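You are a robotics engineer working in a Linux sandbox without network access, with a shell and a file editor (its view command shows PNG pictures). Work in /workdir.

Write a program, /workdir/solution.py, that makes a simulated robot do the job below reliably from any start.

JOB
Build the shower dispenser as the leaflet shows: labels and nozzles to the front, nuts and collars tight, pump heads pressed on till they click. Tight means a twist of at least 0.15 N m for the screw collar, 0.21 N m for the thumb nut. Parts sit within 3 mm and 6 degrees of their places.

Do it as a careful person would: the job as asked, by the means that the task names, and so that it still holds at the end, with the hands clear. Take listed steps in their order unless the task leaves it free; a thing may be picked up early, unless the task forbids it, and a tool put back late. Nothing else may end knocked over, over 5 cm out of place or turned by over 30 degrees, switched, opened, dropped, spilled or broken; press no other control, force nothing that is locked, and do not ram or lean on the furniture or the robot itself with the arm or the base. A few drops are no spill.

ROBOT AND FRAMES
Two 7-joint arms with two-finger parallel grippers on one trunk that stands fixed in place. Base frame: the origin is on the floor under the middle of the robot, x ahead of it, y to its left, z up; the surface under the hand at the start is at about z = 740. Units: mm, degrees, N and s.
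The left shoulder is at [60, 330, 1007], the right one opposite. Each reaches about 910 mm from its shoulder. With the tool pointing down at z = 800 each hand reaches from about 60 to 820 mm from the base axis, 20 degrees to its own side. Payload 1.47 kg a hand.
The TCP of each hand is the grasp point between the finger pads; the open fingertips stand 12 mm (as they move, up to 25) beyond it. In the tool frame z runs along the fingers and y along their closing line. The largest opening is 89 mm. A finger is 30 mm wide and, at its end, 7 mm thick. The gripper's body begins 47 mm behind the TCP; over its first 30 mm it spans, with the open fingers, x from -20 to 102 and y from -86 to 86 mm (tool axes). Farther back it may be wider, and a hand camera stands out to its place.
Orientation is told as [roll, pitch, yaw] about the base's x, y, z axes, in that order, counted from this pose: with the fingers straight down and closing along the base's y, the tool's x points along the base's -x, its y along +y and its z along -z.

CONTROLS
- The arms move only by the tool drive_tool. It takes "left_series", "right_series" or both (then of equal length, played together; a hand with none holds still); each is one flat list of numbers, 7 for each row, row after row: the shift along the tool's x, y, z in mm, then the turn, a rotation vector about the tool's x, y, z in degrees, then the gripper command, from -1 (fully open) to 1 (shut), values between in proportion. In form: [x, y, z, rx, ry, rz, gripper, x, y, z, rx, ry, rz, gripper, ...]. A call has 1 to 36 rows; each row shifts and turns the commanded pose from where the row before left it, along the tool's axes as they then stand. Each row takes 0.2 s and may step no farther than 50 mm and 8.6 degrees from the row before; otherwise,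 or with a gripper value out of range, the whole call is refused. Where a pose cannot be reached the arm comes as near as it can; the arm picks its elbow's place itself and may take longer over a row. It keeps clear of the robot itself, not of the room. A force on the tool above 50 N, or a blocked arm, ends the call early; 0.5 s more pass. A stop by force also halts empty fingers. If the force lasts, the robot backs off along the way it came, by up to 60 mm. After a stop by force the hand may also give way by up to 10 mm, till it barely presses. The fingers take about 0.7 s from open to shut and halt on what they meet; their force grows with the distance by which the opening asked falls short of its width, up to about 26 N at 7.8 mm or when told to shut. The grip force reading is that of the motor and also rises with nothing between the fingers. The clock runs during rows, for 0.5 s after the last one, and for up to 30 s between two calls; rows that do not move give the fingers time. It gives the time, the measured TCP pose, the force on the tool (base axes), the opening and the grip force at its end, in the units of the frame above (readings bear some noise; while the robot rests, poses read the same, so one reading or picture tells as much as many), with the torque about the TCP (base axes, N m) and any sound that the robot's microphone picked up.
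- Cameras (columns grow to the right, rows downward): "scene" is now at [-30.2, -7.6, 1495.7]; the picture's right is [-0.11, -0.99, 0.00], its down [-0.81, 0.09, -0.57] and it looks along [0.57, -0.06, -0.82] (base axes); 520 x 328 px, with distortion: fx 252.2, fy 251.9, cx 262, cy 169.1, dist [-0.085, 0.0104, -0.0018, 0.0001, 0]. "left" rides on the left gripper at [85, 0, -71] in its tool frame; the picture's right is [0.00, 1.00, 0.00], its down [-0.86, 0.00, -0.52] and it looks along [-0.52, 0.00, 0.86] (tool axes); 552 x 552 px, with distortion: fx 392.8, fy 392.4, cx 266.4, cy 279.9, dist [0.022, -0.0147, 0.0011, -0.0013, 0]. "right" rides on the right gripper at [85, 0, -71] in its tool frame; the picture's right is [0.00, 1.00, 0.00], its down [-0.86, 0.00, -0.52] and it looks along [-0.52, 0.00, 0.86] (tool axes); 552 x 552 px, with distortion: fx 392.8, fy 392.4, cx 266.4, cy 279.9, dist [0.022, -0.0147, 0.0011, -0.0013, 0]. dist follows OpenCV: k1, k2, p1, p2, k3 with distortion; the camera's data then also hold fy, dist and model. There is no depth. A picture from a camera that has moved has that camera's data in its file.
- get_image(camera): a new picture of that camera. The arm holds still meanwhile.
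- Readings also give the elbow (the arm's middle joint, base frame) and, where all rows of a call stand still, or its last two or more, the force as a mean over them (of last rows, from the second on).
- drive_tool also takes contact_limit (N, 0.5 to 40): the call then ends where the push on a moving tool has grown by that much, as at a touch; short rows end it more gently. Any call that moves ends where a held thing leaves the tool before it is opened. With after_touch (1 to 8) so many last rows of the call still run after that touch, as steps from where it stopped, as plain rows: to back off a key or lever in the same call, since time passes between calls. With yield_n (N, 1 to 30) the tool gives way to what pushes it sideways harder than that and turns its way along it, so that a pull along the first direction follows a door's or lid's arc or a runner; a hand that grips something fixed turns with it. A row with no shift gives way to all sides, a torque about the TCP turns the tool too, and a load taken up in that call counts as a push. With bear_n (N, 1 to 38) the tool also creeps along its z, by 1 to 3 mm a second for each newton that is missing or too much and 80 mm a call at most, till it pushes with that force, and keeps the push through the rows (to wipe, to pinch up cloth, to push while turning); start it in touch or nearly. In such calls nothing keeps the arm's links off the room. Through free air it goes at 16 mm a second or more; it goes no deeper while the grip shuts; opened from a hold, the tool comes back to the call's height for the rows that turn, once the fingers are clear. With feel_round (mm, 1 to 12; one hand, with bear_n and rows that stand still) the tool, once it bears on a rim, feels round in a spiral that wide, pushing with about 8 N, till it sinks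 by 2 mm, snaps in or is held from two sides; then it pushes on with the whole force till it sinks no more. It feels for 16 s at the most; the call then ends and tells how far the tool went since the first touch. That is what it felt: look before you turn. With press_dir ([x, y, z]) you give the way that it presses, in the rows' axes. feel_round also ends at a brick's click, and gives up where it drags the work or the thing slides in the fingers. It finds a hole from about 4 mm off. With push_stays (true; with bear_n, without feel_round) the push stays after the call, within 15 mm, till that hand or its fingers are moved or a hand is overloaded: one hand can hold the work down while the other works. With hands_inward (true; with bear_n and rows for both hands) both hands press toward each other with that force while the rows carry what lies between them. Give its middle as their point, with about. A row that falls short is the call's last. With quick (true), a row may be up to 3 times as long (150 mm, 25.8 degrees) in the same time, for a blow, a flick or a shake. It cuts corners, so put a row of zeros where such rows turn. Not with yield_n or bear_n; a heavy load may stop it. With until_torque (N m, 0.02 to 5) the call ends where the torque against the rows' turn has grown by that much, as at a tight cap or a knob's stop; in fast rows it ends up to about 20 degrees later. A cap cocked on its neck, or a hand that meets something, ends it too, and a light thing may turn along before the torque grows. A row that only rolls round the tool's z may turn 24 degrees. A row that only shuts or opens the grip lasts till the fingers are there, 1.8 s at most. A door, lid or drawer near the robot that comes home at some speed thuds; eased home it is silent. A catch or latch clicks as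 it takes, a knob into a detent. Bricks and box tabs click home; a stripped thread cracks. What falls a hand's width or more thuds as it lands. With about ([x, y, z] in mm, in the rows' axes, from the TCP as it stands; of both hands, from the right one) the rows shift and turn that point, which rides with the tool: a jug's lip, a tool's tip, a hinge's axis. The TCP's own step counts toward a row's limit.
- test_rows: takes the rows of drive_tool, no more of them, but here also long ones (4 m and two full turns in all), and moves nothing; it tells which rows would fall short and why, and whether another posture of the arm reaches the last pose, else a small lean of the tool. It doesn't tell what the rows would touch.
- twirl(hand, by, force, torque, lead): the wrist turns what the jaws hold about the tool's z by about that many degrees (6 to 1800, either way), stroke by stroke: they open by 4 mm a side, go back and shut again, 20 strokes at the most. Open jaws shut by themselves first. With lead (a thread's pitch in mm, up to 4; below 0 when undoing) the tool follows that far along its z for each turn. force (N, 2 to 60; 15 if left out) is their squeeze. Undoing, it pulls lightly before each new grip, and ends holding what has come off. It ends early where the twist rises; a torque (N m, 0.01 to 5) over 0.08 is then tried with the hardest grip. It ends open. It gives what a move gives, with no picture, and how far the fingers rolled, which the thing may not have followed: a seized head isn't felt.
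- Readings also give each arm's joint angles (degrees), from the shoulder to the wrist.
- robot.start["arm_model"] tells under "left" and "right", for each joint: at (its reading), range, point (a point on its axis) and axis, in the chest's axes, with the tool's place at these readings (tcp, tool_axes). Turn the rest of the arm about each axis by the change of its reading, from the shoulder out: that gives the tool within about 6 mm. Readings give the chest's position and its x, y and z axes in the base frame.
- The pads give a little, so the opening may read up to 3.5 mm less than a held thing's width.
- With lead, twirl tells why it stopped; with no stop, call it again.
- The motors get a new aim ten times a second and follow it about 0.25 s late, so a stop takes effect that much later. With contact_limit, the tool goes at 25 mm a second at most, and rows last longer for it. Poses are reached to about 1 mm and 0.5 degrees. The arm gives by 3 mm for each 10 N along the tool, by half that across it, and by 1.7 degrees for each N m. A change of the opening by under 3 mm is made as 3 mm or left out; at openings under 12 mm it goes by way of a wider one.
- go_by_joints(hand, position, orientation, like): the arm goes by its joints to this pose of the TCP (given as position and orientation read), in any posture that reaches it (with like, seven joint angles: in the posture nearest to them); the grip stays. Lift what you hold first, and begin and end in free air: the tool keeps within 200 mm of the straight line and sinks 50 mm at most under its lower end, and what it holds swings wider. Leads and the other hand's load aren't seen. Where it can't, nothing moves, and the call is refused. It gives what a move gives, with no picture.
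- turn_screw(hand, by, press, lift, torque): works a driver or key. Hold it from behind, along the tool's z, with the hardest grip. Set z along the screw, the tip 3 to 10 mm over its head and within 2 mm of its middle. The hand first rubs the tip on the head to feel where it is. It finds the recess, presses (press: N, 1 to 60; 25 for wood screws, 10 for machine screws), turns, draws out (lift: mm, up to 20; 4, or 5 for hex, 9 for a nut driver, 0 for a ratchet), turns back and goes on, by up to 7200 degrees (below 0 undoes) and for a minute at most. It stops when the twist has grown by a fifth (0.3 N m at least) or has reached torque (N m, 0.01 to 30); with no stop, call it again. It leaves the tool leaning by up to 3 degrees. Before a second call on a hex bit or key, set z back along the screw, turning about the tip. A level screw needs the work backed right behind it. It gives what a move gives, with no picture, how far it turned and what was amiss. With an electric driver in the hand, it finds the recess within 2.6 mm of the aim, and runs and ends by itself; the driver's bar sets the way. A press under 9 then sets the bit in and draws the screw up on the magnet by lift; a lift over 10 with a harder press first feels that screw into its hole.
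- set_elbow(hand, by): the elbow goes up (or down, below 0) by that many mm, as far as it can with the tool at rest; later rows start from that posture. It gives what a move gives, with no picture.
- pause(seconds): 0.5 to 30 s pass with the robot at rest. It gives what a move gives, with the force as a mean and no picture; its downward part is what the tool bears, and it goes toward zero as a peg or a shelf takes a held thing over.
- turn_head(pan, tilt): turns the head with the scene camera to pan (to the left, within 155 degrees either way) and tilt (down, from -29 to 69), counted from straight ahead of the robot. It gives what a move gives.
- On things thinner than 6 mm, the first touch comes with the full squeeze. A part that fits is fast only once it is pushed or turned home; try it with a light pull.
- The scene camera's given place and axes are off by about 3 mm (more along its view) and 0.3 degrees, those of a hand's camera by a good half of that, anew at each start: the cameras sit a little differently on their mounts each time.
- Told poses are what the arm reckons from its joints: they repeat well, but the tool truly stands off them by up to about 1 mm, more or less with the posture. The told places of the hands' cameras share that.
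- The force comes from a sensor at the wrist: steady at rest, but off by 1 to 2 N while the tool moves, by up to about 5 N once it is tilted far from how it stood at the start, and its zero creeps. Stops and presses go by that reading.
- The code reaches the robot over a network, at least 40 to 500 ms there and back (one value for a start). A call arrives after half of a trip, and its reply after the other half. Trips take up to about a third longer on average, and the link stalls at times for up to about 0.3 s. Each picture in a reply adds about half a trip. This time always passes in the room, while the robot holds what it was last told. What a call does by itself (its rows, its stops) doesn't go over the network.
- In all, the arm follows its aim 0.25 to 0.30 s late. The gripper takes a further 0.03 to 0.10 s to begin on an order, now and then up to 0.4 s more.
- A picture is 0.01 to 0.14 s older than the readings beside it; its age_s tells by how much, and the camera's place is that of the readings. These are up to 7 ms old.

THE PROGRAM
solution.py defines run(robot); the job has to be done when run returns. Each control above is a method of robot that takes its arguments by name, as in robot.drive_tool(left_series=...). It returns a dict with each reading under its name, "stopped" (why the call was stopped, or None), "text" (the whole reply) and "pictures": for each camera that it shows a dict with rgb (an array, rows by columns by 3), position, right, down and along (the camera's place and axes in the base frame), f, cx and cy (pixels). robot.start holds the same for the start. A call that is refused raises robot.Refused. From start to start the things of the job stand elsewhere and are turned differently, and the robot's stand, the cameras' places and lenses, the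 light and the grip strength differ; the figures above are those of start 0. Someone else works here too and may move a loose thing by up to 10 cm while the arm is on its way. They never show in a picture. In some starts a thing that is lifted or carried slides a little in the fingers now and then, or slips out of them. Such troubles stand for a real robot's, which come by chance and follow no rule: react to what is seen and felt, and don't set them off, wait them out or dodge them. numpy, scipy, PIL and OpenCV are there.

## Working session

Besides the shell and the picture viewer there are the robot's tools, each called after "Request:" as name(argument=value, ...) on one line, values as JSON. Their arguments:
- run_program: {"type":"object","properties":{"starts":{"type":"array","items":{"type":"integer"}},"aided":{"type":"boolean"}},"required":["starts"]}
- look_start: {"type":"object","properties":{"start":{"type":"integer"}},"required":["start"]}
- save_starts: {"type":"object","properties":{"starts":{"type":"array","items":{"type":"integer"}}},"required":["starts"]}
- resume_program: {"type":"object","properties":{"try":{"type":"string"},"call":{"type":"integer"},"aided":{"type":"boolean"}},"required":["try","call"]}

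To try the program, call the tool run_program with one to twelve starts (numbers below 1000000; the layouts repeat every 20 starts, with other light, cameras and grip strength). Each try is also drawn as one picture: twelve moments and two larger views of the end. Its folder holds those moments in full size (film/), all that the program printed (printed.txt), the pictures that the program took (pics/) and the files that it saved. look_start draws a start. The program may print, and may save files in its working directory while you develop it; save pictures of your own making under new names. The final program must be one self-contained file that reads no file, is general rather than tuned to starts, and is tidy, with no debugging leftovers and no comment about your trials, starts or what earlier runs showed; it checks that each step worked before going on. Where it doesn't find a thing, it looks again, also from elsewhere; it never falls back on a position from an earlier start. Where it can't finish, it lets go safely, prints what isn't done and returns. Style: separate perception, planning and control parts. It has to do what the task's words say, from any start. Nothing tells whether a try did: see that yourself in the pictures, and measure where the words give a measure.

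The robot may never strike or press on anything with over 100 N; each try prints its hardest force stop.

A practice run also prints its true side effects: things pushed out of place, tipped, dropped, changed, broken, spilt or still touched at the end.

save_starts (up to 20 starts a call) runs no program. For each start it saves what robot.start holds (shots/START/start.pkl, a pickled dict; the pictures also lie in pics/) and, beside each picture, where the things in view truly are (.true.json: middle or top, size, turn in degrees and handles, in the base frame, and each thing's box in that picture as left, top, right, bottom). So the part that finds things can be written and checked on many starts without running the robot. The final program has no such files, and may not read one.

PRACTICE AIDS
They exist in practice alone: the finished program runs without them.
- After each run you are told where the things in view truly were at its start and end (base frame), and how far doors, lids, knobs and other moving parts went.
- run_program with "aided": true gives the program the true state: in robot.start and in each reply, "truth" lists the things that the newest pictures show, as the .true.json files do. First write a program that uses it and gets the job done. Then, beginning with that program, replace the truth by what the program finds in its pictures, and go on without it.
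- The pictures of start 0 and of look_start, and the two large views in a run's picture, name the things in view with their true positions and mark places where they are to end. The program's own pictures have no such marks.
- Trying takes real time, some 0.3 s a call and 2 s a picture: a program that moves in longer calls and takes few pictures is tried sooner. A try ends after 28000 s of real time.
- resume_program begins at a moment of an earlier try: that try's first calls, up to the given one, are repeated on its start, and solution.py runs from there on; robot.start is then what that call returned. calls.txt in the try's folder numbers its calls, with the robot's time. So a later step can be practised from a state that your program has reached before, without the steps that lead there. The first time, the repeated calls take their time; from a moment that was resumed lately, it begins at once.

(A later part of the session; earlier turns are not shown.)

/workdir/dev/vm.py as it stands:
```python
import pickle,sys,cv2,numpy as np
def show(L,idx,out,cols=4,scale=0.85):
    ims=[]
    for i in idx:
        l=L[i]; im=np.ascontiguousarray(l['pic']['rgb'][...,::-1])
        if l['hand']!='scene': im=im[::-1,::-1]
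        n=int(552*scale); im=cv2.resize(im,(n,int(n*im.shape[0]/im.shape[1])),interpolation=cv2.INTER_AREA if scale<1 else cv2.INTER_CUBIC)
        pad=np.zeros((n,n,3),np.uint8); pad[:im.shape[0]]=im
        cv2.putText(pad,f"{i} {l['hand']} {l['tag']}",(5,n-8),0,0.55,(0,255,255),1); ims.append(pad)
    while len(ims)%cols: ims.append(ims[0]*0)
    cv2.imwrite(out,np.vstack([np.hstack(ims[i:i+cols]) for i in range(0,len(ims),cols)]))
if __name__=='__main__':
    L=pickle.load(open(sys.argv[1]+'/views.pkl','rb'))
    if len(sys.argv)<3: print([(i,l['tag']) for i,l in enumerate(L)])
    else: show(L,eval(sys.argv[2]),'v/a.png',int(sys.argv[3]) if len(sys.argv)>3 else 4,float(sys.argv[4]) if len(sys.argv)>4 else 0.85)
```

```bash
cd /workdir; d=$(ls -d runs/* | tail -1); cat $d/printed.txt | cut -c1-250; python3 dev/vm.py $d
```

```text
 343.9 right grasp insertTrue: p [ 480.  -483.9  886.5] F [0.4 0.2 0.3] w 7.9 gf 25.7 T [-0.03, 0.07, 0.01]
 345.4 right lifted: p [ 479.1 -483.4 1006.8] F [ 0.4 -0.2  0.2] w 7.9 gf 25.6 T [0.02, 0.08, -0.01]
 352.4 right over insert: p [ 571.3   18.3 1014.1] F [ 0.2 -0.3  0.2] w 7.9 gf 26.2 T [0.04, 0.04, 0.0]
      goal [571.1   18.3  911.63]
 355.6 right tube in: p [570.6  19.1 971.7] F [ 0.4 -0.1  0.2] w 7.9 gf 25.9 T [0.0, 0.07, 0.0]
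 361.1 right down: p [571.2  18.6 909.4] F [ 0.7 -0.6  1.7] w 7.9 gf 25.5 T [0.01, 0.01, 0.01]
      above goal [ 0.1   0.3  -2.23]
 376.0 right grasp insertTrue: p [ 530.8 -463.3  886.1] F [0.3 0.  0.3] w 7.9 gf 25.9 T [0.0, 0.06, 0.0]
 377.5 right lifted: p [ 530.4 -462.9 1006.5] F [ 0.  -0.2  0.6] w 7.9 gf 26.3 T [0.04, 0.01, 0.0]
 383.2 right over insert: p [ 570.9  -49.8 1014.2] F [ 0.2 -0.1  0.3] w 7.9 gf 25.7 T [0.01, 0.04, 0.0]
      goal [571.1  -49.7  911.63]
 386.3 right tube in: p [571.3 -50.3 971.1] F [0.1 0.  0.2] w 7.9 gf 25.7 T [-0.01, 0.02, 0.0]
 391.8 right down: p [570.4 -49.7 909.1] F [0.6 0.1 1.6] w 7.9 gf 26.0 T [-0.01, 0.04, 0.0]
      above goal [-0.7   0.   -2.53]
 406.5 right grasp insertTrue: p [ 581.4 -442.9  886.2] F [ 0.4 -0.1  0.3] w 7.9 gf 26.0 T [0.02, 0.07, 0.01]
 407.9 right lifted: p [ 581.1 -442.8 1006. ] F [ 0.4 -0.2  0. ] w 7.9 gf 26.0 T [0.01, 0.07, -0.01]
 415.4 right over insert: p [ 570.9 -117.3 1013.3] F [ 0.2  0.3 -0.1] w 7.9 gf 25.8 T [-0.05, 0.04, 0.01]
      goal [ 571.1  -117.7   911.63]
 418.5 right tube in: p [ 571.5 -117.9  971.2] F [ 0.2 -0.2  0.3] w 7.9 gf 26.6 T [0.03, 0.04, 0.0]
 424.0 right down: p [ 571.5 -118.1  908.6] F [ 0.3 -0.3  2. ] w 7.9 gf 26.2 T [-0.03, 0.0, 0.01]
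      above goal [ 0.4  -0.4  -3.03]
 439.8 right grasp collarTrue: p [ 454.8 -172.5  768.8] F [ 0.  -0.2  0.4] w 32.3 gf 25.9 T [0.02, 0.03, 0.01]
 441.7 right lifted: p [ 455.  -173.1  958.2] F [ 0.1 -0.2  0.2] w 32.3 gf 25.8 T [0.02, 0.02, -0.01]
 449.2 right over collar: p [571.3  18.7 942.9] F [-0.2 -0.2  0.3] w 32.3 gf 26.1 T [0.01, -0.02, 0.0]
      goal [571.1   18.3  884.38]
 454.6 right down: p [571.   17.9 891.7] F [1.5 0.2 1.4] w 32.3 gf 26.0 T [-0.02, -0.06, -0.01]
      above goal [-0.1  -0.4   7.32]
{'stopped': 'the twist at the wrist rose to the torque asked for', 't': 505.4, 'fingers rolled': 733.0, 'strokes': 6} [-0.7, -0.2, -137.5]
 505.4 right twirl: p [570.9  18.2 886.1] F [ 0.  -0.2  0.5] w 48.8 gf 0.0 T [0.01, 0.0, 0.01]
 520.7 right grasp collarTrue: p [ 345.9 -273.9  768.6] F [0.2 0.  0.7] w 32.7 gf 25.8 T [-0.01, 0.04, 0.0]
 522.5 right lifted: p [ 345.9 -274.   958.6] F [0.1 0.1 0.3] w 32.7 gf 26.0 T [-0.03, 0.04, -0.02]
 529.2 right over collar: p [571.4 -49.7 942.6] F [ 0.4 -0.2  0.3] w 32.7 gf 26.7 T [0.01, 0.07, -0.01]
      goal [571.1  -49.7  884.38]
 534.2 right down: p [571.5 -49.7 896.1] F [0.3 0.2 0.2] w 32.7 gf 26.0 T [-0.05, 0.05, 0.0]
      above goal [ 0.4   0.   11.72]
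{'stopped': 'the twist at the wrist rose to the torque asked for', 't': 607.3, 'fingers rolled': 1019.0, 'strokes': 8} [-0.2, 0.1, -135.5]
 607.3 right twirl: p [571.8 -50.3 888.9] F [0.4 0.1 0.5] w 49.2 gf 0.1 T [-0.04, 0.06, 0.0]
 625.9 right grasp headTrue: p [ 546.8 -254.   768.5] F [0.3 0.  0.5] w 22.1 gf 25.9 T [-0.03, 0.04, 0.0]
 627.7 right lifted: p [ 546.7 -254.2  958.3] F [ 0.4 -0.4  0.4] w 22.1 gf 25.7 T [0.02, 0.07, 0.0]
   EXTRA {'heard': 'thud'}
   STOP stopped in row 6 (right hand): the held thing left the tool; the commanded pose is now the measured one
   OFF [-49.72 -92.73   1.07] [174.5, -3.0, -154.1, 115.0, -1.3, 62.1, 175.4]
   OFF [-135.2  -232.6     0.77] [148.9, 20.2, -135.9, 132.7, 15.9, 62.8, 56.8]
   OFF [-135.7  -232.     -0.03] [148.5, 19.7, -135.0, 133.8, 16.0, 61.2, 57.1]
   OFF [-538.4  -494.6    -0.23] [157.1, 98.4, -150.1, 164.8, 32.5, 111.0, 38.4]
   OFF [-954.9  -752.2    -0.33] [158.6, 101.4, -150.6, 164.7, 32.2, 114.4, 40.0]
   OFF [-1372.6  -1009.8     -0.33] [158.7, 101.6, -150.7, 164.7, 32.1, 114.7, 40.1]
 641.0 right over head: p [ 153.4 -239.3  949.5] F [ 0.2 -0.2  0.6] w 0.0 gf 19.5 T [0.02, 0.03, 0.01]
      goal [571.1   18.3  919.83]
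   OFF [-1373.1  -1009.      -1.13] [156.3, 112.7, -142.9, 170.6, 40.2, 120.0, 36.1]
 645.4 right down: p [ 152.9 -238.5  908.7] F [0.  0.1 0.7] w 0.0 gf 19.4 T [-0.03, 0.01, 0.01]
      above goal [-418.2  -256.8   -11.13]
   OFF [-1372.9  -1009.      -1.03] [156.4, 112.9, -142.7, 170.8, 40.4, 120.1, 36.1]
 647.0 right press: p [ 153.1 -238.5  907.8] F [-0.1  0.3  0.6] w 0.0 gf 18.6 T [-0.06, -0.01, 0.01]
   OFF [-1372.7  -1009.1     -1.23] [156.6, 113.1, -142.5, 170.9, 40.6, 120.1, 36.2]
 648.0 right press: p [ 153.3 -238.6  906.6] F [0.  0.  0.7] w 0.0 gf 19.2 T [-0.02, 0.0, 0.02]
   OFF [-1373.   -1009.2     -1.23] [156.7, 113.3, -142.3, 171.1, 40.8, 120.2, 36.2]
 649.0 right press: p [ 153.  -238.7  905.6] F [ 0.1 -0.2  0.7] w 0.0 gf 19.5 T [0.0, 0.02, 0.01]
   OFF [-1372.9  -1009.1     -1.03] [156.8, 113.5, -142.1, 171.3, 41.0, 120.2, 36.3]
 650.1 right press: p [ 153.1 -238.6  904.8] F [ 0.2 -0.3  0.7] w 0.0 gf 18.8 T [0.03, 0.02, 0.01]
   OFF [-1372.9  -1009.3     -1.23] [156.9, 113.7, -141.9, 171.4, 41.2, 120.3, 36.3]
 651.2 right press: p [ 153.1 -238.8  903.6] F [ 0.3 -0.1  0.6] w 0.0 gf 18.6 T [-0.01, 0.05, 0.01]
   OFF [-1373.1  -1009.2     -1.23] [157.1, 113.9, -141.7, 171.6, 41.4, 120.3, 36.4]
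 652.3 right press: p [ 152.9 -238.7  902.6] F [0.4 0.  0.6] w 0.0 gf 19.3 T [-0.02, 0.06, 0.0]
   OFF [-1373.   -1009.3     -1.03] [157.2, 114.1, -141.4, 171.8, 41.6, 120.4, 36.4]
 653.4 right press: p [ 153.  -238.8  901.8] F [ 0.3 -0.2  0.5] w 0.0 gf 19.2 T [0.01, 0.05, 0.01]
   OFF [-1373.   -1009.5     -1.13] [157.4, 114.3, -141.2, 171.9, 41.8, 120.5, 36.5]
 654.4 right press: p [ 153.  -239.   900.7] F [ 0.1 -0.2  0.6] w 0.0 gf 18.2 T [0.0, 0.02, 0.01]
   OFF [-1372.8  -1009.4     -0.83] [157.5, 114.6, -141.0, 172.1, 42.0, 120.5, 36.5]
 655.5 right press: p [ 153.2 -238.9  900. ] F [ 0.2 -0.1  0.7] w 0.0 gf 18.6 T [-0.01, 0.03, 0.01]
   OFF [-1372.9  -1009.2     -1.23] [157.6, 114.8, -140.7, 172.2, 42.2, 120.6, 36.6]
 656.6 right press: p [ 153.1 -238.7  898.6] F [0.3 0.  0.6] w 0.0 gf 19.2 T [-0.03, 0.04, 0.01]
   OFF [-1373.  -1009.2   -78.6] [153.3, 111.2, -145.5, 168.5, 38.2, 120.4, 34.1]
   OFF [-1372.9 -1009.3   -78.8] [153.3, 111.2, -145.4, 168.5, 38.2, 120.4, 34.1]
   OFF [-886.43 -714.49  -76.47] [132.7, 91.6, -133.8, 162.1, 48.0, 103.9, 37.8]
   OFF [-302.17   13.12  -74.73] [96.6, 83.5, -107.1, 79.5, 86.8, 107.8, 175.4]
   OFF [ 88.4  331.73 -71.6 ] [96.7, 83.5, -107.1, 79.6, 86.7, 107.7, 175.5]
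   EXTRA {'stops so far': '1, the hardest at 50 N'}
   STOP stopped in row 4 (right hand): the force on the tool passed its limit at 50 N (the readings are from after the stop); the commanded pose is now the measured one
   OFF [ 88.1  331.83   0.  ] [100.5, 96.0, -96.7, 86.6, 96.5, 96.6, 174.4]
   EXTRA {'stops so far': '1, the hardest at 50 N'}
   OFF [ 87.9  331.43  -0.73] [100.6, 95.6, -96.9, 86.7, 96.1, 96.7, 174.4]
   EXTRA {'stops so far': '1, the hardest at 50 N'}
 673.1 right grasp headTrue: p [441.  146.2 768.1] F [0.1 0.  0.8] w 0.0 gf 20.9 T [-0.02, 0.01, 0.01]
   EXTRA {'stops so far': '1, the hardest at 50 N'}
   OFF [ 87.2  332.33 -38.73] [96.2, 84.1, -108.1, 79.1, 87.6, 109.0, 175.2]
 675.0 right lifted: p [440.3 147.  920.1] F [ 0.3 -0.1  0.8] w 0.0 gf 21.0 T [0.0, 0.04, 0.0]
   EXTRA {'stops so far': '1, the hardest at 50 N'}
   OFF [ 98.03 264.92 -39.13] [80.7, 80.8, -104.1, 64.0, 87.5, 107.0, 77.0]
   EXTRA {'stops so far': '1, the hardest at 50 N'}
   OFF [108.27 197.91 -39.63] [57.6, 77.1, -96.7, 35.2, 88.0, 104.4, -14.6]
   EXTRA {'stops so far': '1, the hardest at 50 N'}
   OFF [ 49.7  148.2  -40.13] [36.1, 67.9, 8.2, 19.1, -7.7, 93.0, -15.8]
   EXTRA {'stops so far': '1, the hardest at 50 N'}
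   OFF [ 49.2  147.7  -39.83] [36.6, 60.9, 2.7, 33.1, -2.5, 85.9, -16.4]
   EXTRA {'stops so far': '1, the hardest at 50 N'}
   OFF [ 50.9  357.   -41.33] [43.1, 67.1, 2.9, 22.1, -2.7, 90.5, -10.4]
   EXTRA {'stops so far': '1, the hardest at 50 N'}
   OFF [-116.7   688.5   -41.03] [60.2, 57.6, 1.4, 39.4, -1.2, 82.9, 6.5]
   EXTRA {'stops so far': '1, the hardest at 50 N'}
   OFF [-501.2  1052.2   -41.13] [76.1, 40.7, 4.5, 68.6, -3.2, 70.6, 25.9]
 692.5 right over head: p [186.6 314.  908.7] F [0.  0.1 0.5] w 0.0 gf 21.1 T [-0.03, 0.0, 0.01]
      goal [571.1  -49.7  919.83]
   EXTRA {'stops so far': '1, the hardest at 50 N'}
   OFF [-500.9  1052.5   -41.93] [75.9, 42.5, 4.5, 72.4, -3.5, 65.1, 26.1]
 697.4 right down: p [186.9 314.3 867.9] F [0.4 0.  0.7] w 0.0 gf 20.9 T [-0.03, 0.06, 0.01]
      above goal [-384.2   364.    -51.93]
   EXTRA {'stops so far': '1, the hardest at 50 N'}
   OFF [-501.9  1052.5   -42.83] [75.9, 42.6, 4.6, 72.5, -3.5, 64.9, 26.2]
 698.9 right press: p [185.9 314.3 866. ] F [ 0.  -0.2  0.3] w 0.0 gf 21.3 T [0.01, 0.0, 0.01]
   EXTRA {'stops so far': '1, the hardest at 50 N'}
   OFF [-501.7  1052.8   -42.53] [75.9, 42.7, 4.6, 72.5, -3.5, 64.8, 26.2]
 700.0 right press: p [186.1 314.6 865.3] F [ 0.2 -0.1  0.6] w 0.0 gf 20.9 T [0.0, 0.03, 0.0]
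   EXTRA {'stops so far': '1, the hardest at 50 N'}
   OFF [-501.7  1053.    -42.13] [75.9, 42.7, 4.6, 72.6, -3.5, 64.6, 26.2]
 701.0 right press: p [186.1 314.8 864.7] F [ 0.1 -0.2  0.4] w 0.0 gf 20.9 T [0.02, 0.02, 0.0]
   EXTRA {'stops so far': '1, the hardest at 50 N'}
   OFF [-501.7  1052.6   -42.63] [75.9, 42.8, 4.6, 72.6, -3.6, 64.6, 26.2]
 702.0 right press: p [186.1 314.4 863.2] F [0.2 0.  0.9] w 0.0 gf 20.7 T [-0.03, 0.04, 0.01]
   EXTRA {'stops so far': '1, the hardest at 50 N'}
   OFF [-501.5  1052.7   -42.73] [75.9, 42.9, 4.6, 72.7, -3.6, 64.4, 26.2]
 703.1 right press: p [186.3 314.5 862.1] F [ 0.3 -0.1  0.8] w 0.0 gf 21.3 T [0.0, 0.05, 0.0]
   EXTRA {'stops so far': '1, the hardest at 50 N'}
   OFF [-501.7  1052.9   -42.53] [75.9, 42.9, 4.6, 72.8, -3.6, 64.3, 26.2]
 704.2 right press: p [186.1 314.7 861.3] F [ 0.  -0.1  0.5] w 0.0 gf 21.0 T [-0.01, 0.0, 0.0]
   EXTRA {'stops so far': '1, the hardest at 50 N'}
   OFF [-501.7  1052.6   -42.43] [75.9, 43.0, 4.6, 72.9, -3.6, 64.1, 26.2]
 705.2 right press: p [186.1 314.4 860.4] F [ 0.1 -0.2  0.6] w 0.0 gf 21.4 T [0.0, 0.02, 0.01]
   EXTRA {'stops so far': '1, the hardest at 50 N'}
   OFF [-501.7  1052.7   -42.53] [75.9, 43.0, 4.6, 73.0, -3.6, 64.0, 26.2]
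 706.4 right press: p [186.1 314.5 859.3] F [0.1 0.1 0.5] w 0.0 gf 20.9 T [-0.04, 0.02, 0.01]
   EXTRA {'stops so far': '1, the hardest at 50 N'}
   OFF [-501.7  1052.7   -41.43] [75.9, 43.0, 4.6, 73.0, -3.6, 64.0, 26.2]
 707.4 right press: p [186.1 314.5 859.4] F [ 0.  -0.1  0.6] w 0.0 gf 21.5 T [-0.01, 0.01, 0.0]
   EXTRA {'stops so far': '1, the hardest at 50 N'}
   OFF [-501.6  1052.6   -41.63] [75.9, 43.1, 4.6, 73.0, -3.6, 63.9, 26.2]
 708.4 right press: p [186.2 314.4 858.2] F [ 0.  -0.1  0.5] w 0.0 gf 21.2 T [-0.01, 0.0, 0.0]
   EXTRA {'stops so far': '1, the hardest at 50 N'}
   EXTRA {'stops so far': '1, the hardest at 50 N'}
   OFF [-501.8 1052.   -43.1] [75.9, 40.0, 5.3, 62.0, -3.5, 78.1, 26.0]
   EXTRA {'stops so far': '1, the hardest at 50 N'}
   OFF [-502.2 1052.5  -42.4] [76.3, 41.7, 5.4, 50.8, -3.7, 87.4, 25.9]
   EXTRA {'stops so far': '1, the hardest at 50 N'}
   OFF [-141.7  773.9  -42.8] [73.9, 56.3, 4.0, 25.1, -3.6, 98.2, 24.6]
   EXTRA {'stops so far': '1, the hardest at 50 N'}
   EXTRA {'stops so far': '1, the hardest at 50 N'}
   OFF [  9.15 134.5   39.6 ] [79.1, -75.6, -46.9, 133.7, -52.4, 103.5, -111.5]
   EXTRA {'stops so far': '1, the hardest at 50 N'}
   EXTRA {'stops so far': '2, the hardest at 54 N'}
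   STOP stopped in row 3 (left hand): the force on the tool passed its limit at 54 N (the readings are from after the stop) (hand on the other arm); the commanded pose is now the measured one
   OFF [  2.55 129.7    0.  ] [111.8, -110.6, -36.5, 131.8, -66.6, 138.9, -91.7]
   EXTRA {'stops so far': '2, the hardest at 54 N'}
   OFF [  0.15 129.3    0.  ] [109.6, -110.2, -37.7, 133.6, -66.9, 137.2, -91.9]
   EXTRA {'stops so far': '2, the hardest at 54 N'}
 726.3 left grasp tagFalse: p [376.  367.9 989.8] F [2.9 0.9 0.8] w 0.0 gf 18.4 T [-0.07, 0.39, -0.07]
   EXTRA {'stops so far': '2, the hardest at 54 N'}
   OFF [-29.65 109.7   55.47] [92.4, -113.7, -53.4, 149.6, -71.0, 125.4, -95.0]
 727.8 left lifted: p [346.  348.3 909.8] F [ 4.1 -2.1  0.4] w 0.0 gf 18.9 T [0.16, 0.45, 0.32]
   EXTRA {'stops so far': '2, the hardest at 54 N'}
   OFF [-29.65 109.8   59.9 ] [92.2, -113.8, -53.3, 149.9, -71.2, 125.4, -95.0]
   EXTRA {'stops so far': '2, the hardest at 54 N'}
   OFF [-17.1 114.9  77.6] [122.1, -103.4, -59.4, 137.9, -79.4, 108.9, -95.8]
   EXTRA {'stops so far': '2, the hardest at 54 N'}
   OFF [-18.16 117.7   54.6 ] [128.1, -94.2, -69.0, 123.5, -83.3, 98.2, -102.5]
   EXTRA {'stops so far': '2, the hardest at 54 N'}
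   OFF [-28.06 111.4   56.97] [126.7, -95.5, -72.3, 126.9, -85.9, 95.7, -101.1]
   EXTRA {'stops so far': '2, the hardest at 54 N'}
   OFF [-40.01 177.    62.07] [138.8, -101.3, -68.2, 119.5, -92.0, 102.9, -98.7]
   EXTRA {'stops so far': '2, the hardest at 54 N'}
   OFF [-52.07 242.6   61.97] [138.8, -101.3, -68.3, 119.6, -92.1, 102.8, -98.7]
   EXTRA {'stops so far': '2, the hardest at 54 N'}
   OFF [-64.02 308.2   61.97] [138.8, -101.3, -68.3, 119.6, -92.1, 102.8, -98.7]
 736.9 left over tag: p [500.9  83.  884.3] F [ 0.6 -0.1 -0.3] w 0.0 gf 18.1 T [0.01, 0.08, -0.02]
      goal [512.86  17.4  797.33]
   EXTRA {'stops so far': '2, the hardest at 54 N'}
   OFF [-75.02 301.6   63.27] [136.6, -100.5, -73.7, 122.6, -93.1, 97.9, -97.2]
 740.4 left down: p [489.9  76.4 854.6] F [0.6 0.1 0.1] w 0.0 gf 18.6 T [-0.02, 0.08, -0.02]
      above goal [-22.96  59.    57.27]
   EXTRA {'stops so far': '2, the hardest at 54 N'}
   EXTRA {'stops so far': '2, the hardest at 54 N'}
   OFF [-58.19 309.9   62.46] [139.0, -102.5, -65.3, 121.7, -91.2, 105.8, -96.8]
   EXTRA {'stops so far': '2, the hardest at 54 N'}
   OFF [-54.9 314.8  43.5] [79.0, -98.9, -56.5, 144.2, -63.1, 104.9, -126.9]
   EXTRA {'stops so far': '2, the hardest at 54 N'}
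   OFF [-24.1 333.7  37. ] [86.8, -88.7, -48.9, 128.1, -56.3, 109.0, -128.8]
   EXTRA {'stops so far': '2, the hardest at 54 N'}
   OFF [-44.05 325.1   12.  ] [61.6, -96.0, -48.6, 115.8, -72.2, 126.6, -153.7]
   EXTRA {'stops so far': '2, the hardest at 54 N'}
   EXTRA {'stops so far': '2, the hardest at 54 N'}
   OFF [-90.55 295.7   23.47] [36.5, -98.7, -67.7, 138.5, -75.8, 108.6, -159.7]
   EXTRA {'stops so far': '2, the hardest at 54 N'}
   OFF [-109.95  284.     28.77] [26.7, -97.6, -77.6, 145.8, -80.9, 100.6, -163.1]
   EXTRA {'stops so far': '2, the hardest at 54 N'}
 760.3 left grasp tagTrue: p [228.6 625.6 823.1] F [ 0.8 -0.1 -0.4] w 0.0 gf 19.8 T [0.03, 0.11, -0.01]
   EXTRA {'stops so far': '2, the hardest at 54 N'}
   OFF [-90.55 297.5   23.57] [34.2, -93.3, -69.4, 138.7, -73.5, 103.3, -161.0]
 761.5 left lifted: p [248.1 639.1 877.9] F [ 0.4  0.2 -0.2] w 0.0 gf 19.9 T [-0.03, 0.06, -0.01]
   EXTRA {'stops so far': '2, the hardest at 54 N'}
   OFF [-90.95 295.9   23.9 ] [33.7, -93.6, -69.9, 139.3, -73.9, 102.9, -161.1]
   EXTRA {'stops so far': '2, the hardest at 54 N'}
   OFF [-104.9  389.9   41.3] [50.9, -92.1, -64.8, 153.0, -62.7, 95.1, -142.1]
   EXTRA {'stops so far': '2, the hardest at 54 N'}
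   OFF [-186.96  489.7    41.2 ] [51.1, -92.0, -64.9, 153.0, -62.8, 94.9, -141.9]
   EXTRA {'stops so far': '2, the hardest at 54 N'}
   OFF [-187.16  489.8    67.67] [51.0, -92.0, -65.1, 153.1, -62.9, 94.8, -141.9]
   EXTRA {'stops so far': '2, the hardest at 54 N'}
   OFF [-374.31  979.6    67.77] [51.0, -92.0, -65.1, 153.1, -62.9, 94.8, -141.9]
   EXTRA {'stops so far': '2, the hardest at 54 N'}
   OFF [-561.47 1469.4    67.77] [51.0, -92.0, -65.1, 153.1, -62.9, 94.8, -141.9]
   EXTRA {'stops so far': '2, the hardest at 54 N'}
   OFF [-748.62 1959.2    67.77] [51.0, -92.0, -65.1, 153.1, -62.9, 94.8, -141.9]
 769.8 left over tag: p [325.7 439.2 890.1] F [ 0.7 -0.1 -0.1] w 0.0 gf 20.1 T [0.01, 0.11, -0.01]
      goal [512.86 -50.6  797.33]
   EXTRA {'stops so far': '2, the hardest at 54 N'}
   OFF [-751.32 1957.1    90.17] [58.9, -110.6, -63.8, 153.0, -70.9, 111.6, -135.8]
 773.7 left down: p [323.  437.1 881.5] F [ 0.8 -0.2 -0.1] w 0.0 gf 19.7 T [0.02, 0.12, -0.01]
      above goal [-189.86  487.7    84.17]
   EXTRA {'stops so far': '2, the hardest at 54 N'}
   EXTRA {'stops so far': '2, the hardest at 54 N'}
   OFF [-734.49 1964.3    94.36] [62.1, -105.1, -54.6, 148.1, -62.2, 112.6, -134.7]
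   EXTRA {'stops so far': '2, the hardest at 54 N'}
   EXTRA {'stops so far': '2, the hardest at 54 N'}
   OFF [-248.4  627.7   39.1] [47.9, -115.4, -45.3, 124.8, -75.5, 137.0, -175.5]
[(0, 'pick insert'), (1, 'at insert'), (2, 'held insert'), (3, 'over insert'), (4, 'mid insert'), (5, 'placed insert'), (6, 'pick insert'), (7, 'at insert'), (8, 'held insert'), (9, 'over insert'), (10, 'mid insert'), (11, 'placed insert'), (12, 'pick insert'), (13, 'at insert'), (14, 'held insert'), (15, 'over insert'), (16, 'mid insert'), (17, 'placed insert'), (18, 'pick collar'), (19, 'at collar'), (20, 'over collar'), (21, 'on collar'), (22, 'twirl collar'), (23, 'pick collar'), (24, 'at collar'), (25, 'over collar'), (26, 'on collar'), (27, 'twirl collar'), (28, 'pick head'), (29, 'at head'), (30, 'over head'), (31, 'on head'), (32, 'placed head'), (33, 'pick head'), (34, 'at head'), (35, 'over head'), (36, 'on head'), (37, 'placed head'), (38, 'pick tag'), (39, 'at tag'), (40, 'over tag'), (41, 'placed tag'), (42, 'pick tag'), (43, 'at tag'), (44, 'over tag'), (45, 'placed tag')]
```

```bash
cd /workdir; ls; ls dev runs; wc -l dev/*.py; cat dev/core0.py
```

```text
dev
pics
runs
shots
solution.py
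start0
v
dev:
core0.py
e1.py
e2.py
e3.py
e4.py
e5.py
e6.py
e7.py
geo.py
lib0.py
mont.py
p1.py
p2.py
t.py
t2.py
t3.py
vm.py

runs:
002_start1
003_start0
004_start0
005_start0
006_start14
007_start0
008_start0
008_start13
008_start3
008_start7
009_start0
010_start0
011_start0
   80 dev/core0.py
   13 dev/e1.py
   31 dev/e2.py
   24 dev/e3.py
   17 dev/e4.py
    9 dev/e5.py
   15 dev/e6.py
   22 dev/e7.py
   33 dev/geo.py
   42 dev/lib0.py
   17 dev/mont.py
   95 dev/p1.py
  101 dev/p2.py
   23 dev/t.py
   45 dev/t2.py
   22 dev/t3.py
   15 dev/vm.py
  604 total
import numpy as np, cv2, json, pickle, glob, os
from scipy.spatial.transform import Rotation
np.set_printoptions(suppress=True,precision=2,linewidth=170)
def frame(position=(0,0,0), turn=(0,0,0)):
    T=np.eye(4); T[:3,:3]=Rotation.from_rotvec(turn,degrees=True).as_matrix(); T[:3,3]=position; return T
def apply(T,P): return np.asarray(P,float)@T[:3,:3].T+T[:3,3]
inv=np.linalg.inv
def tool_frame(position,rpy):
    T=np.eye(4); T[:3,:3]=Rotation.from_euler('xyz',rpy,degrees=True).as_matrix()@np.diag([-1.,1,-1]); T[:3,3]=position; return T
MOUNT=np.array([[0,-.8564,-.5164,85],[1,0,0,0],[0,-.5164,.8564,-70],[0,0,0,1.]])
u,_,vt=np.linalg.svd(MOUNT[:3,:3]); MOUNT[:3,:3]=u@vt
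class View:
    def __init__(s,pic,pose=None):
        s.told=np.eye(4); u,_,vt=np.linalg.svd(np.array([pic['right'],pic['down'],pic['along']]).T); s.told[:3,:3]=u@vt; s.told[:3,3]=pic['position']
        s.pose=s.told if pose is None else pose
        s.f=np.array([pic['f'],pic.get('fy',pic['f'])]); s.c=np.array([pic['cx'],pic['cy']]); s.dist=np.array(pic['dist'],float)
        s.rgb=np.asarray(pic['rgb']); s.img=cv2.GaussianBlur(s.rgb.astype(np.float32),(0,0),0.7)
    def project(s,P):
        q=apply(inv(s.pose),P); x=q[...,0]/q[...,2]; y=q[...,1]/q[...,2]; r2=x*x+y*y; k1,k2,p1,p2,k3=s.dist
        f=1+r2*(k1+r2*(k2+r2*k3))
        return np.stack([x*f+2*p1*x*y+p2*(r2+2*x*x),y*f+p1*(r2+2*y*y)+2*p2*x*y],-1)*s.f+s.c
    def sample(s,uv):
        uv=uv.astype(np.float32); return cv2.remap(s.img,uv[...,0],uv[...,1],cv2.INTER_CUBIC,borderMode=cv2.BORDER_REPLICATE)
    def plane(s,o,a,b,na,nb,res):
        A,B=np.meshgrid((np.arange(na)-na//2)*res,(np.arange(nb)-nb//2)*res)
        uv=s.project(np.array(o,float)+A[...,None]*np.array(a,float)+B[...,None]*np.array(b,float)).astype(np.float32)
        return cv2.remap(s.rgb[...,::-1].copy(),uv[...,0],uv[...,1],cv2.INTER_CUBIC)
def line(a,b,out,step=1.5,pol=0):
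    a,b=np.array(a,float),np.array(b,float); n=max(2,int(np.linalg.norm(b-a)/step)); t=(np.arange(n)+.5)/n
    return np.c_[a+t[:,None]*(b-a),np.tile((b-a)/np.linalg.norm(b-a),(n,1)),np.tile(out,(n,1)),np.full(n,pol)]
def ring(r,z,c=(0,0),n=32,pol=0):
    a=np.arange(n)*2*np.pi/n; o=np.c_[np.cos(a),np.sin(a),0*a]
    return np.c_[o*r+[c[0],c[1],z],-o[:,1],o[:,0],0*a,o,np.full(n,pol)]
def search(view,T,E,reach):
    P=apply(T,E[:,:3]); uv=view.project(P); t=view.project(P+0.2*E[:,3:6]@T[:3,:3].T)-uv; t/=np.linalg.norm(t,axis=1)[:,None]+1e-9
    n=np.c_[t[:,1],-t[:,0]]; o=view.project(P+0.2*E[:,6:9]@T[:3,:3].T)-uv; n*=np.where((n*o).sum(1)<0,-1,1)[:,None]
    s=np.arange(-reach-1,reach+1.01,0.5)
    prof=sum(view.sample(uv[:,None]+s[None,:,None]*n[:,None]+k*t[:,None]) for k in (-1,0,1))/3
    g=prof[:,2:]-prof[:,:-2]; s=s[1:-1]
    m=np.where(E[:,9:10]==0,np.linalg.norm(g,axis=2)/1.7,g.mean(2)*E[:,9:10])
    peak=(m[:,1:-1]>=m[:,:-2])&(m[:,1:-1]>m[:,2:])
    sc=np.where(peak,m[:,1:-1]*np.exp(-0.5*(s[1:-1]/reach)**2),0); k=sc.argmax(1)+1; i=np.arange(len(k))
    a,b,c=m[i,k-1],m[i,k],m[i,k+1]
    d=s[k]+0.25*(a-c)/np.minimum(a-2*b+c,-1e-6)
    h,w=view.rgb.shape[:2]
    ok=(sc.max(1)>1)&(uv>3).all(1)&(uv[:,0]<w-4)&(uv[:,1]<h-4)
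    return uv+np.where(ok,d,0)[:,None]*n,n,np.where(ok,b,0)
def fit(model,x0,sigma,reaches=(12,8,4,2.5,2)):
    """model(x) -> list of (view, T, E)"""
    x=np.array(x0,float); sigma=np.array(sigma,float)
    for reach in reaches:
        obs=[search(v,T,E,reach) for v,T,E in model(x)]
        def res(x): return np.concatenate([((v.project(apply(T,E[:,:3]))-o[0])*o[1]).sum(1) for (v,T,E),o in zip(model(x),obs)])
        w0=np.concatenate([np.minimum(o[2]/6,1) for o in obs]); r=res(x)
        J=np.stack([(res(x+e*0.01)-r)/0.01 for e in np.eye(len(x))],1); dx=0*x
        for k in (0.6,0.3,0.2,0.15,0.15):
            e=r+J@dx; w=w0/(1+(e/(reach*k))**2)**2
            H=(J.T*w)@J+np.diag(1/sigma**2); dx=-np.linalg.solve(H,(J.T*w)@r+(x-x0)/sigma**2)
        x=x+dx
    return x,r+J@dx,w0,H
def loadpic(f):
    d=json.load(open(f[:-4]+'.json')); d['rgb']=cv2.imread(f)[...,::-1].copy(); return d
def draw(view,items,scale=3,box=None,gain=1.5):
    im=cv2.resize((255*(view.rgb[...,::-1]/255.)**(1/gain)).astype(np.uint8),None,fx=scale,fy=scale,interpolation=cv2.INTER_CUBIC)
    U=[]
    for T,E in items:
        uv=(view.project(apply(T,E[:,:3]))+0.5)*scale-0.5; U.append(uv)
        for p in uv:
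            if abs(p).max()<1e4: cv2.circle(im,(int(p[0]*16),int(p[1]*16)),14,(0,0,255),-1,cv2.LINE_AA,4)
    if box:
        c=np.median(np.vstack(U),0); im=cv2.getRectSubPix(im,(box,box),(float(c[0]),float(c[1])))
    return im[::-1,::-1].copy()
def fingersE(w=88.85):
    y=w/2; t=11.9; a=14.6
    L=[line((-a,y,-14),(-a,y,8),(-1,0,0),1,1),line((-10,y,t),(10,y,t),(0,0,1),1,1),line((15,y+3,t),(15,y+6,t),(0,0,1),0.5,1),
       line((15.42,y+7.34,1),(15.42,y+7.34,9),(0,1,0),1,1),line((15.42,y+8.19,-16),(15.42,y+8.19,-6),(0,1,0),1,1)]
    E=np.vstack(L); return np.vstack([E,E*[1,-1,1,1,-1,1,1,-1,1,1]])
def mount_from(pic,w=88.85):
    v=View(pic,MOUNT); f=fit(lambda x:[(v,frame(x[:3],x[3:6]),fingersE(w))],np.zeros(6),[2,2,2,.15,.15,.15],(20,20,10,5,3,2))[0]
    return inv(frame(f[:3],f[3:]))@MOUNT
```

```bash
cd /workdir; cat dev/p2.py; cat dev/vm.py
```

```text
MM={'right': [[-0.000706097018747642, -0.8563569033798134, -0.5163839225428467, 85.23613683358029], [0.9999992196101766, -0.0011368738778824864, 0.0005179737675855673, 0.46866701255547344], [-0.0010306338041390069, -0.5163831538223554, 0.8563570378308566, -68.28043484516184], [0.0, 0.0, 0.0, 1.0]], 'left': [[-2.2173815449187347e-05, -0.8563473529379791, -0.5164002426649683, 86.15495375580748], [0.9999998662031006, 0.00024789708368054536, -0.0004540273309774428, -1.6100199932464843], [0.0005168192172126004, -0.5164001836397353, 0.8563472328645344, -72.74675538032055], [0.0, 0.0, 0.0, 1.0]]}
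def yawf(p,yaw=0,pitch=0): return tool_frame(p,(0,pitch,yaw))
def reach_of(w): return 11.9+np.sqrt(55**2-(35.465-(88.9-w)/2)**2)-42.04
class Arm:
    def __init__(s,rb,h):
        s.rb=rb; s.h=h; s.g=-1; s.take(rb.start); s.aim=s.pose.copy(); s.mount=np.array(MM[h]); s.yaw=unwrap(rb.start[h+'_orientation'][2],h)
    def take(s,r):
        h=s.h; s.r=r; s.pose=tool_frame(r[h+'_position'],r[h+'_orientation']); s.w=r[h+'_gripper_width']; s.F=np.array(r[h+'_force']); return r
    def rows(s,A,B,step=45):
        D=inv(A)@B; rv=Rotation.from_matrix(D[:3,:3]).as_rotvec(degrees=True)
        n=int(max(1,np.ceil(np.linalg.norm(D[:3,3])/step),np.ceil(np.linalg.norm(rv)/8)))
        return [[*(Rotation.from_rotvec(rv*i/n,degrees=True).inv().apply(D[:3,3])/n),*(rv/n),s.g] for i in range(n)]
    def run(s,rows,**k):
        for i in range(0,len(rows),36):
            r=s.take(s.rb.drive_tool(**{s.h+'_series':[float(v) for x in rows[i:i+36] for v in x]},**k))
            ex={a:b for a,b in r.items() if not any(a.startswith(p) for p in ('left','right','chest','head','t','pictures','stopped'))}
            if ex: print('   EXTRA',ex)
            if r['stopped']:
                if 'contact_limit' not in k: print('   STOP',r['stopped'])
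                return False
        return True
    def go(s,T,step=45,**k):
        d=T[:3,3]-s.aim[:3,3]
        if s.run(s.rows(s.aim,T,step),**k): s.aim=T.copy(); ok=True
        else:
            d/=np.linalg.norm(d); s.aim[:3,3]+=d*(d@(s.pose[:3,3]-s.aim[:3,3])); ok=False
        if np.linalg.norm(s.aim[:3,3]-s.pose[:3,3])>4: print('   OFF',s.pose[:3,3]-s.aim[:3,3],s.r[s.h+'_joint angles'])
        return ok
    def to(s,p,yaw,pitch=0):
        n=int(abs(yaw-s.yaw)//120)+1; p0=s.aim[:3,3].copy(); y0=s.yaw
        for i in range(1,n+1): s.go(yawf(p0+(np.array(p)-p0)*i/n,y0+(yaw-y0)*i/n,pitch))
        s.yaw=yaw
    def up(s,d,**k): return s.go(frame((0,0,d))@s.aim,**k)
    def z(s,z,**k): return s.up(z-s.aim[2,3],**k)
    def open(s,w):
        s.g=float(np.clip(1-2*w/88.9,-1,1)); s.run([[0]*6+[s.g]])
    def fix(s,T):
        for i in range(3):
            e=T[:3,3]-s.pose[:3,3]
            if np.linalg.norm(e[:2])<0.35: break
            s.go(frame([e[0],e[1],0])@s.aim)
    def look(s,tag=''):
        r=s.rb.get_image(camera=s.h); p=r['pictures'][s.h]
        tr=r.get('truth'); tr=tr['things'] if isinstance(tr,dict) else tr
        LOG.append(dict(tag=tag,hand=s.h,pic=p,tool=s.pose.copy(),w=s.w,mount=s.mount,truth=tr)); pickle.dump(LOG,open('views.pkl','wb'))
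        for t in tr or []: TRUTH[(t['name'],tuple(t['centre']))]=t
        return View(p,s.pose@s.mount)
    def say(s,m): print(f"{s.r['t']:6.1f} {s.h} {m}: p",s.pose[:3,3],'F',s.F,'w',s.w,'gf',s.r[s.h+'_grasp_force'],'T',s.r[s.h+'_wrist_torque'])
LOG=[]; TRUTH={}
def baseE():
    E=[]
    for y in (-68,0,68):
        E+=[line((-50.5,y-20,22),(-50.5,y+20,22),(-1,0,0),3,1),line((-45.5,y-20,21.3),(-45.5,y+20,21.3),(1,0,0),3,1)]
        E+=[line((-49.5,y+k*21.75,22),(-46.5,y+k*21.75,22),(0,k,0),1,1) for k in (-1,1)]
        E+=[line((-18,y+k*23.8,21.5),(18,y+k*23.8,21.5),(0,k,0),4,1) for k in (-1,1)]
    E+=[ring(3.9,22.8,(-49.5,k*129),12,-1) for k in (-1,1)]
    return np.vstack(E)
def unwrap(y,h): return (y+30)%360-30 if h=='left' else 30-(30-y)%360
def run(robot):
    L,R=Arm(robot,'left'),Arm(robot,'right')
    B0=frame((571,-50,740)); Bs={}
    def park(a): a.z(1050); s=1 if a.h=='left' else -1; a.to((380,s*450,1050),s*30)
    Bs={'left':frame((570.8,-50.6,740)),'right':frame((571.1,-49.7,740))}
    def pick(a,xy,tipz,w,yaw,pitch=0,lift=150,tag='',margin=14):
        T=yawf((0,0,0),yaw,pitch); p=np.array([*xy,tipz])-T[:3,2]*reach_of(w)
        a.z(max(a.aim[2,3],990)); a.to((p[0],p[1],990),yaw,pitch); a.open(w+margin); a.z(p[2]+60); a.look('pick '+tag)
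        ok=a.z(p[2],step=5,contact_limit=5); a.look('at '+tag); a.open(0); a.say('grasp '+tag+str(ok)); a.z(p[2]+lift); a.say('lifted')
    def over(a,local,tipz,w,yaw,pitch=0,gap=20,tag=''):
        B=Bs[a.h]; yaw=yaw+np.degrees(np.arctan2(B[1,0],B[0,0])); T=yawf((0,0,0),yaw,pitch); p=apply(B,(*local,0)); p[2]=tipz; p=p-T[:3,2]*reach_of(w)
        a.to((p[0],p[1],a.aim[2,3]),yaw,pitch); a.z(p[2]+gap); a.fix(frame(p)); a.look('over '+tag); a.say('over '+tag); print('      goal',p); return p
    def down(a,p,lim=6,extra=3):
        ok=a.z(p[2]-extra,step=3,contact_limit=lim); a.say('down'); print('      above goal',a.pose[:3,3]-p)

    def twirl(a,**k):
        r=a.take(robot.twirl(hand=a.h,**k)); a.aim=a.pose.copy(); a.yaw=unwrap(a.r[a.h+'_orientation'][2],a.h)
        print({k:v for k,v in r.items() if not any(k.startswith(p) for p in ('left','right','chest','head','text','truth','pictures'))},r[a.h+'_orientation']); a.say('twirl'); return r
    L.g=0; park(L)
    for xy,y in (((480,-484),68),((531,-463),0),((582,-443),-68)):
        pick(R,xy,862,8,-68,lift=120,tag='insert',margin=22)
        R.look('held insert')
        p=over(R,(0,y),887,8,0,gap=102,tag='insert'); R.z(p[2]+60,step=5,contact_limit=4); R.say('tube in'); R.look('mid insert'); down(R,p); R.open(30); R.look('placed insert'); R.z(1000)
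    for xy,y in (((456,-172),68),((346,-274),0)):
        pick(R,xy,744,32.5,-90,lift=190,tag='collar')
        p=over(R,(0,y),860,32.5,0,gap=58,tag='collar'); down(R,p); R.look('on collar')
        for i in range(4):
            r=twirl(R,by=1800,force=15,torque=0.22,lead=3.0); R.look('twirl collar')
            if r['stopped']: break
        R.open(45); R.z(1000)
    for xy,yaw,y in (((541,-263),-34,68),((349,-195),-23,0)):
        a=np.radians(yaw); xy=np.array(xy)-10.5*np.array([np.sin(a),-np.cos(a)])
        pick(R,xy,744,21.8,unwrap(yaw+90,'right'),lift=190,tag='head')
        p=over(R,(0,y),895,21.8,0,gap=30,tag='head'); down(R,p,4,10); R.look('on head')
        for i in range(10):
            R.up(-1); R.say('press')
            if R.F[2]>30: break
        R.open(36); R.look('placed head'); R.z(1000)
    park(R)
    for xy,y in (((385,242),68),((348,345),0)):
        pick(L,xy,773,42,20,-25,lift=60,tag='tag',margin=6)
        L.z(850); L.to((430,50,850),0,-25)
        p=over(L,(-48,y),776,42,0,-25,gap=25,tag='tag'); down(L,p,5,6); L.open(52); L.look('placed tag'); L.go(L.aim@frame((0,0,-50))); L.to((430,50,900),0,-25)
import pickle,sys,cv2,numpy as np
def show(L,idx,out,cols=4,scale=0.85):
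    ims=[]
    for i in idx:
        l=L[i]; im=np.ascontiguousarray(l['pic']['rgb'][...,::-1])
        if l['hand']!='scene': im=im[::-1,::-1]
        n=int(552*scale); im=cv2.resize(im,(n,int(n*im.shape[0]/im.shape[1])),interpolation=cv2.INTER_AREA if scale<1 else cv2.INTER_CUBIC)
        pad=np.zeros((n,n,3),np.uint8); pad[:im.shape[0]]=im
        cv2.putText(pad,f"{i} {l['hand']} {l['tag']}",(5,n-8),0,0.55,(0,255,255),1); ims.append(pad)
    while len(ims)%cols: ims.append(ims[0]*0)
    cv2.imwrite(out,np.vstack([np.hstack(ims[i:i+cols]) for i in range(0,len(ims),cols)]))
if __name__=='__main__':
    L=pickle.load(open(sys.argv[1]+'/views.pkl','rb'))
    if len(sys.argv)<3: print([(i,l['tag']) for i,l in enumerate(L)])
    else: show(L,eval(sys.argv[2]),'v/a.png',int(sys.argv[3]) if len(sys.argv)>3 else 4,float(sys.argv[4]) if len(sys.argv)>4 else 0.85)
```

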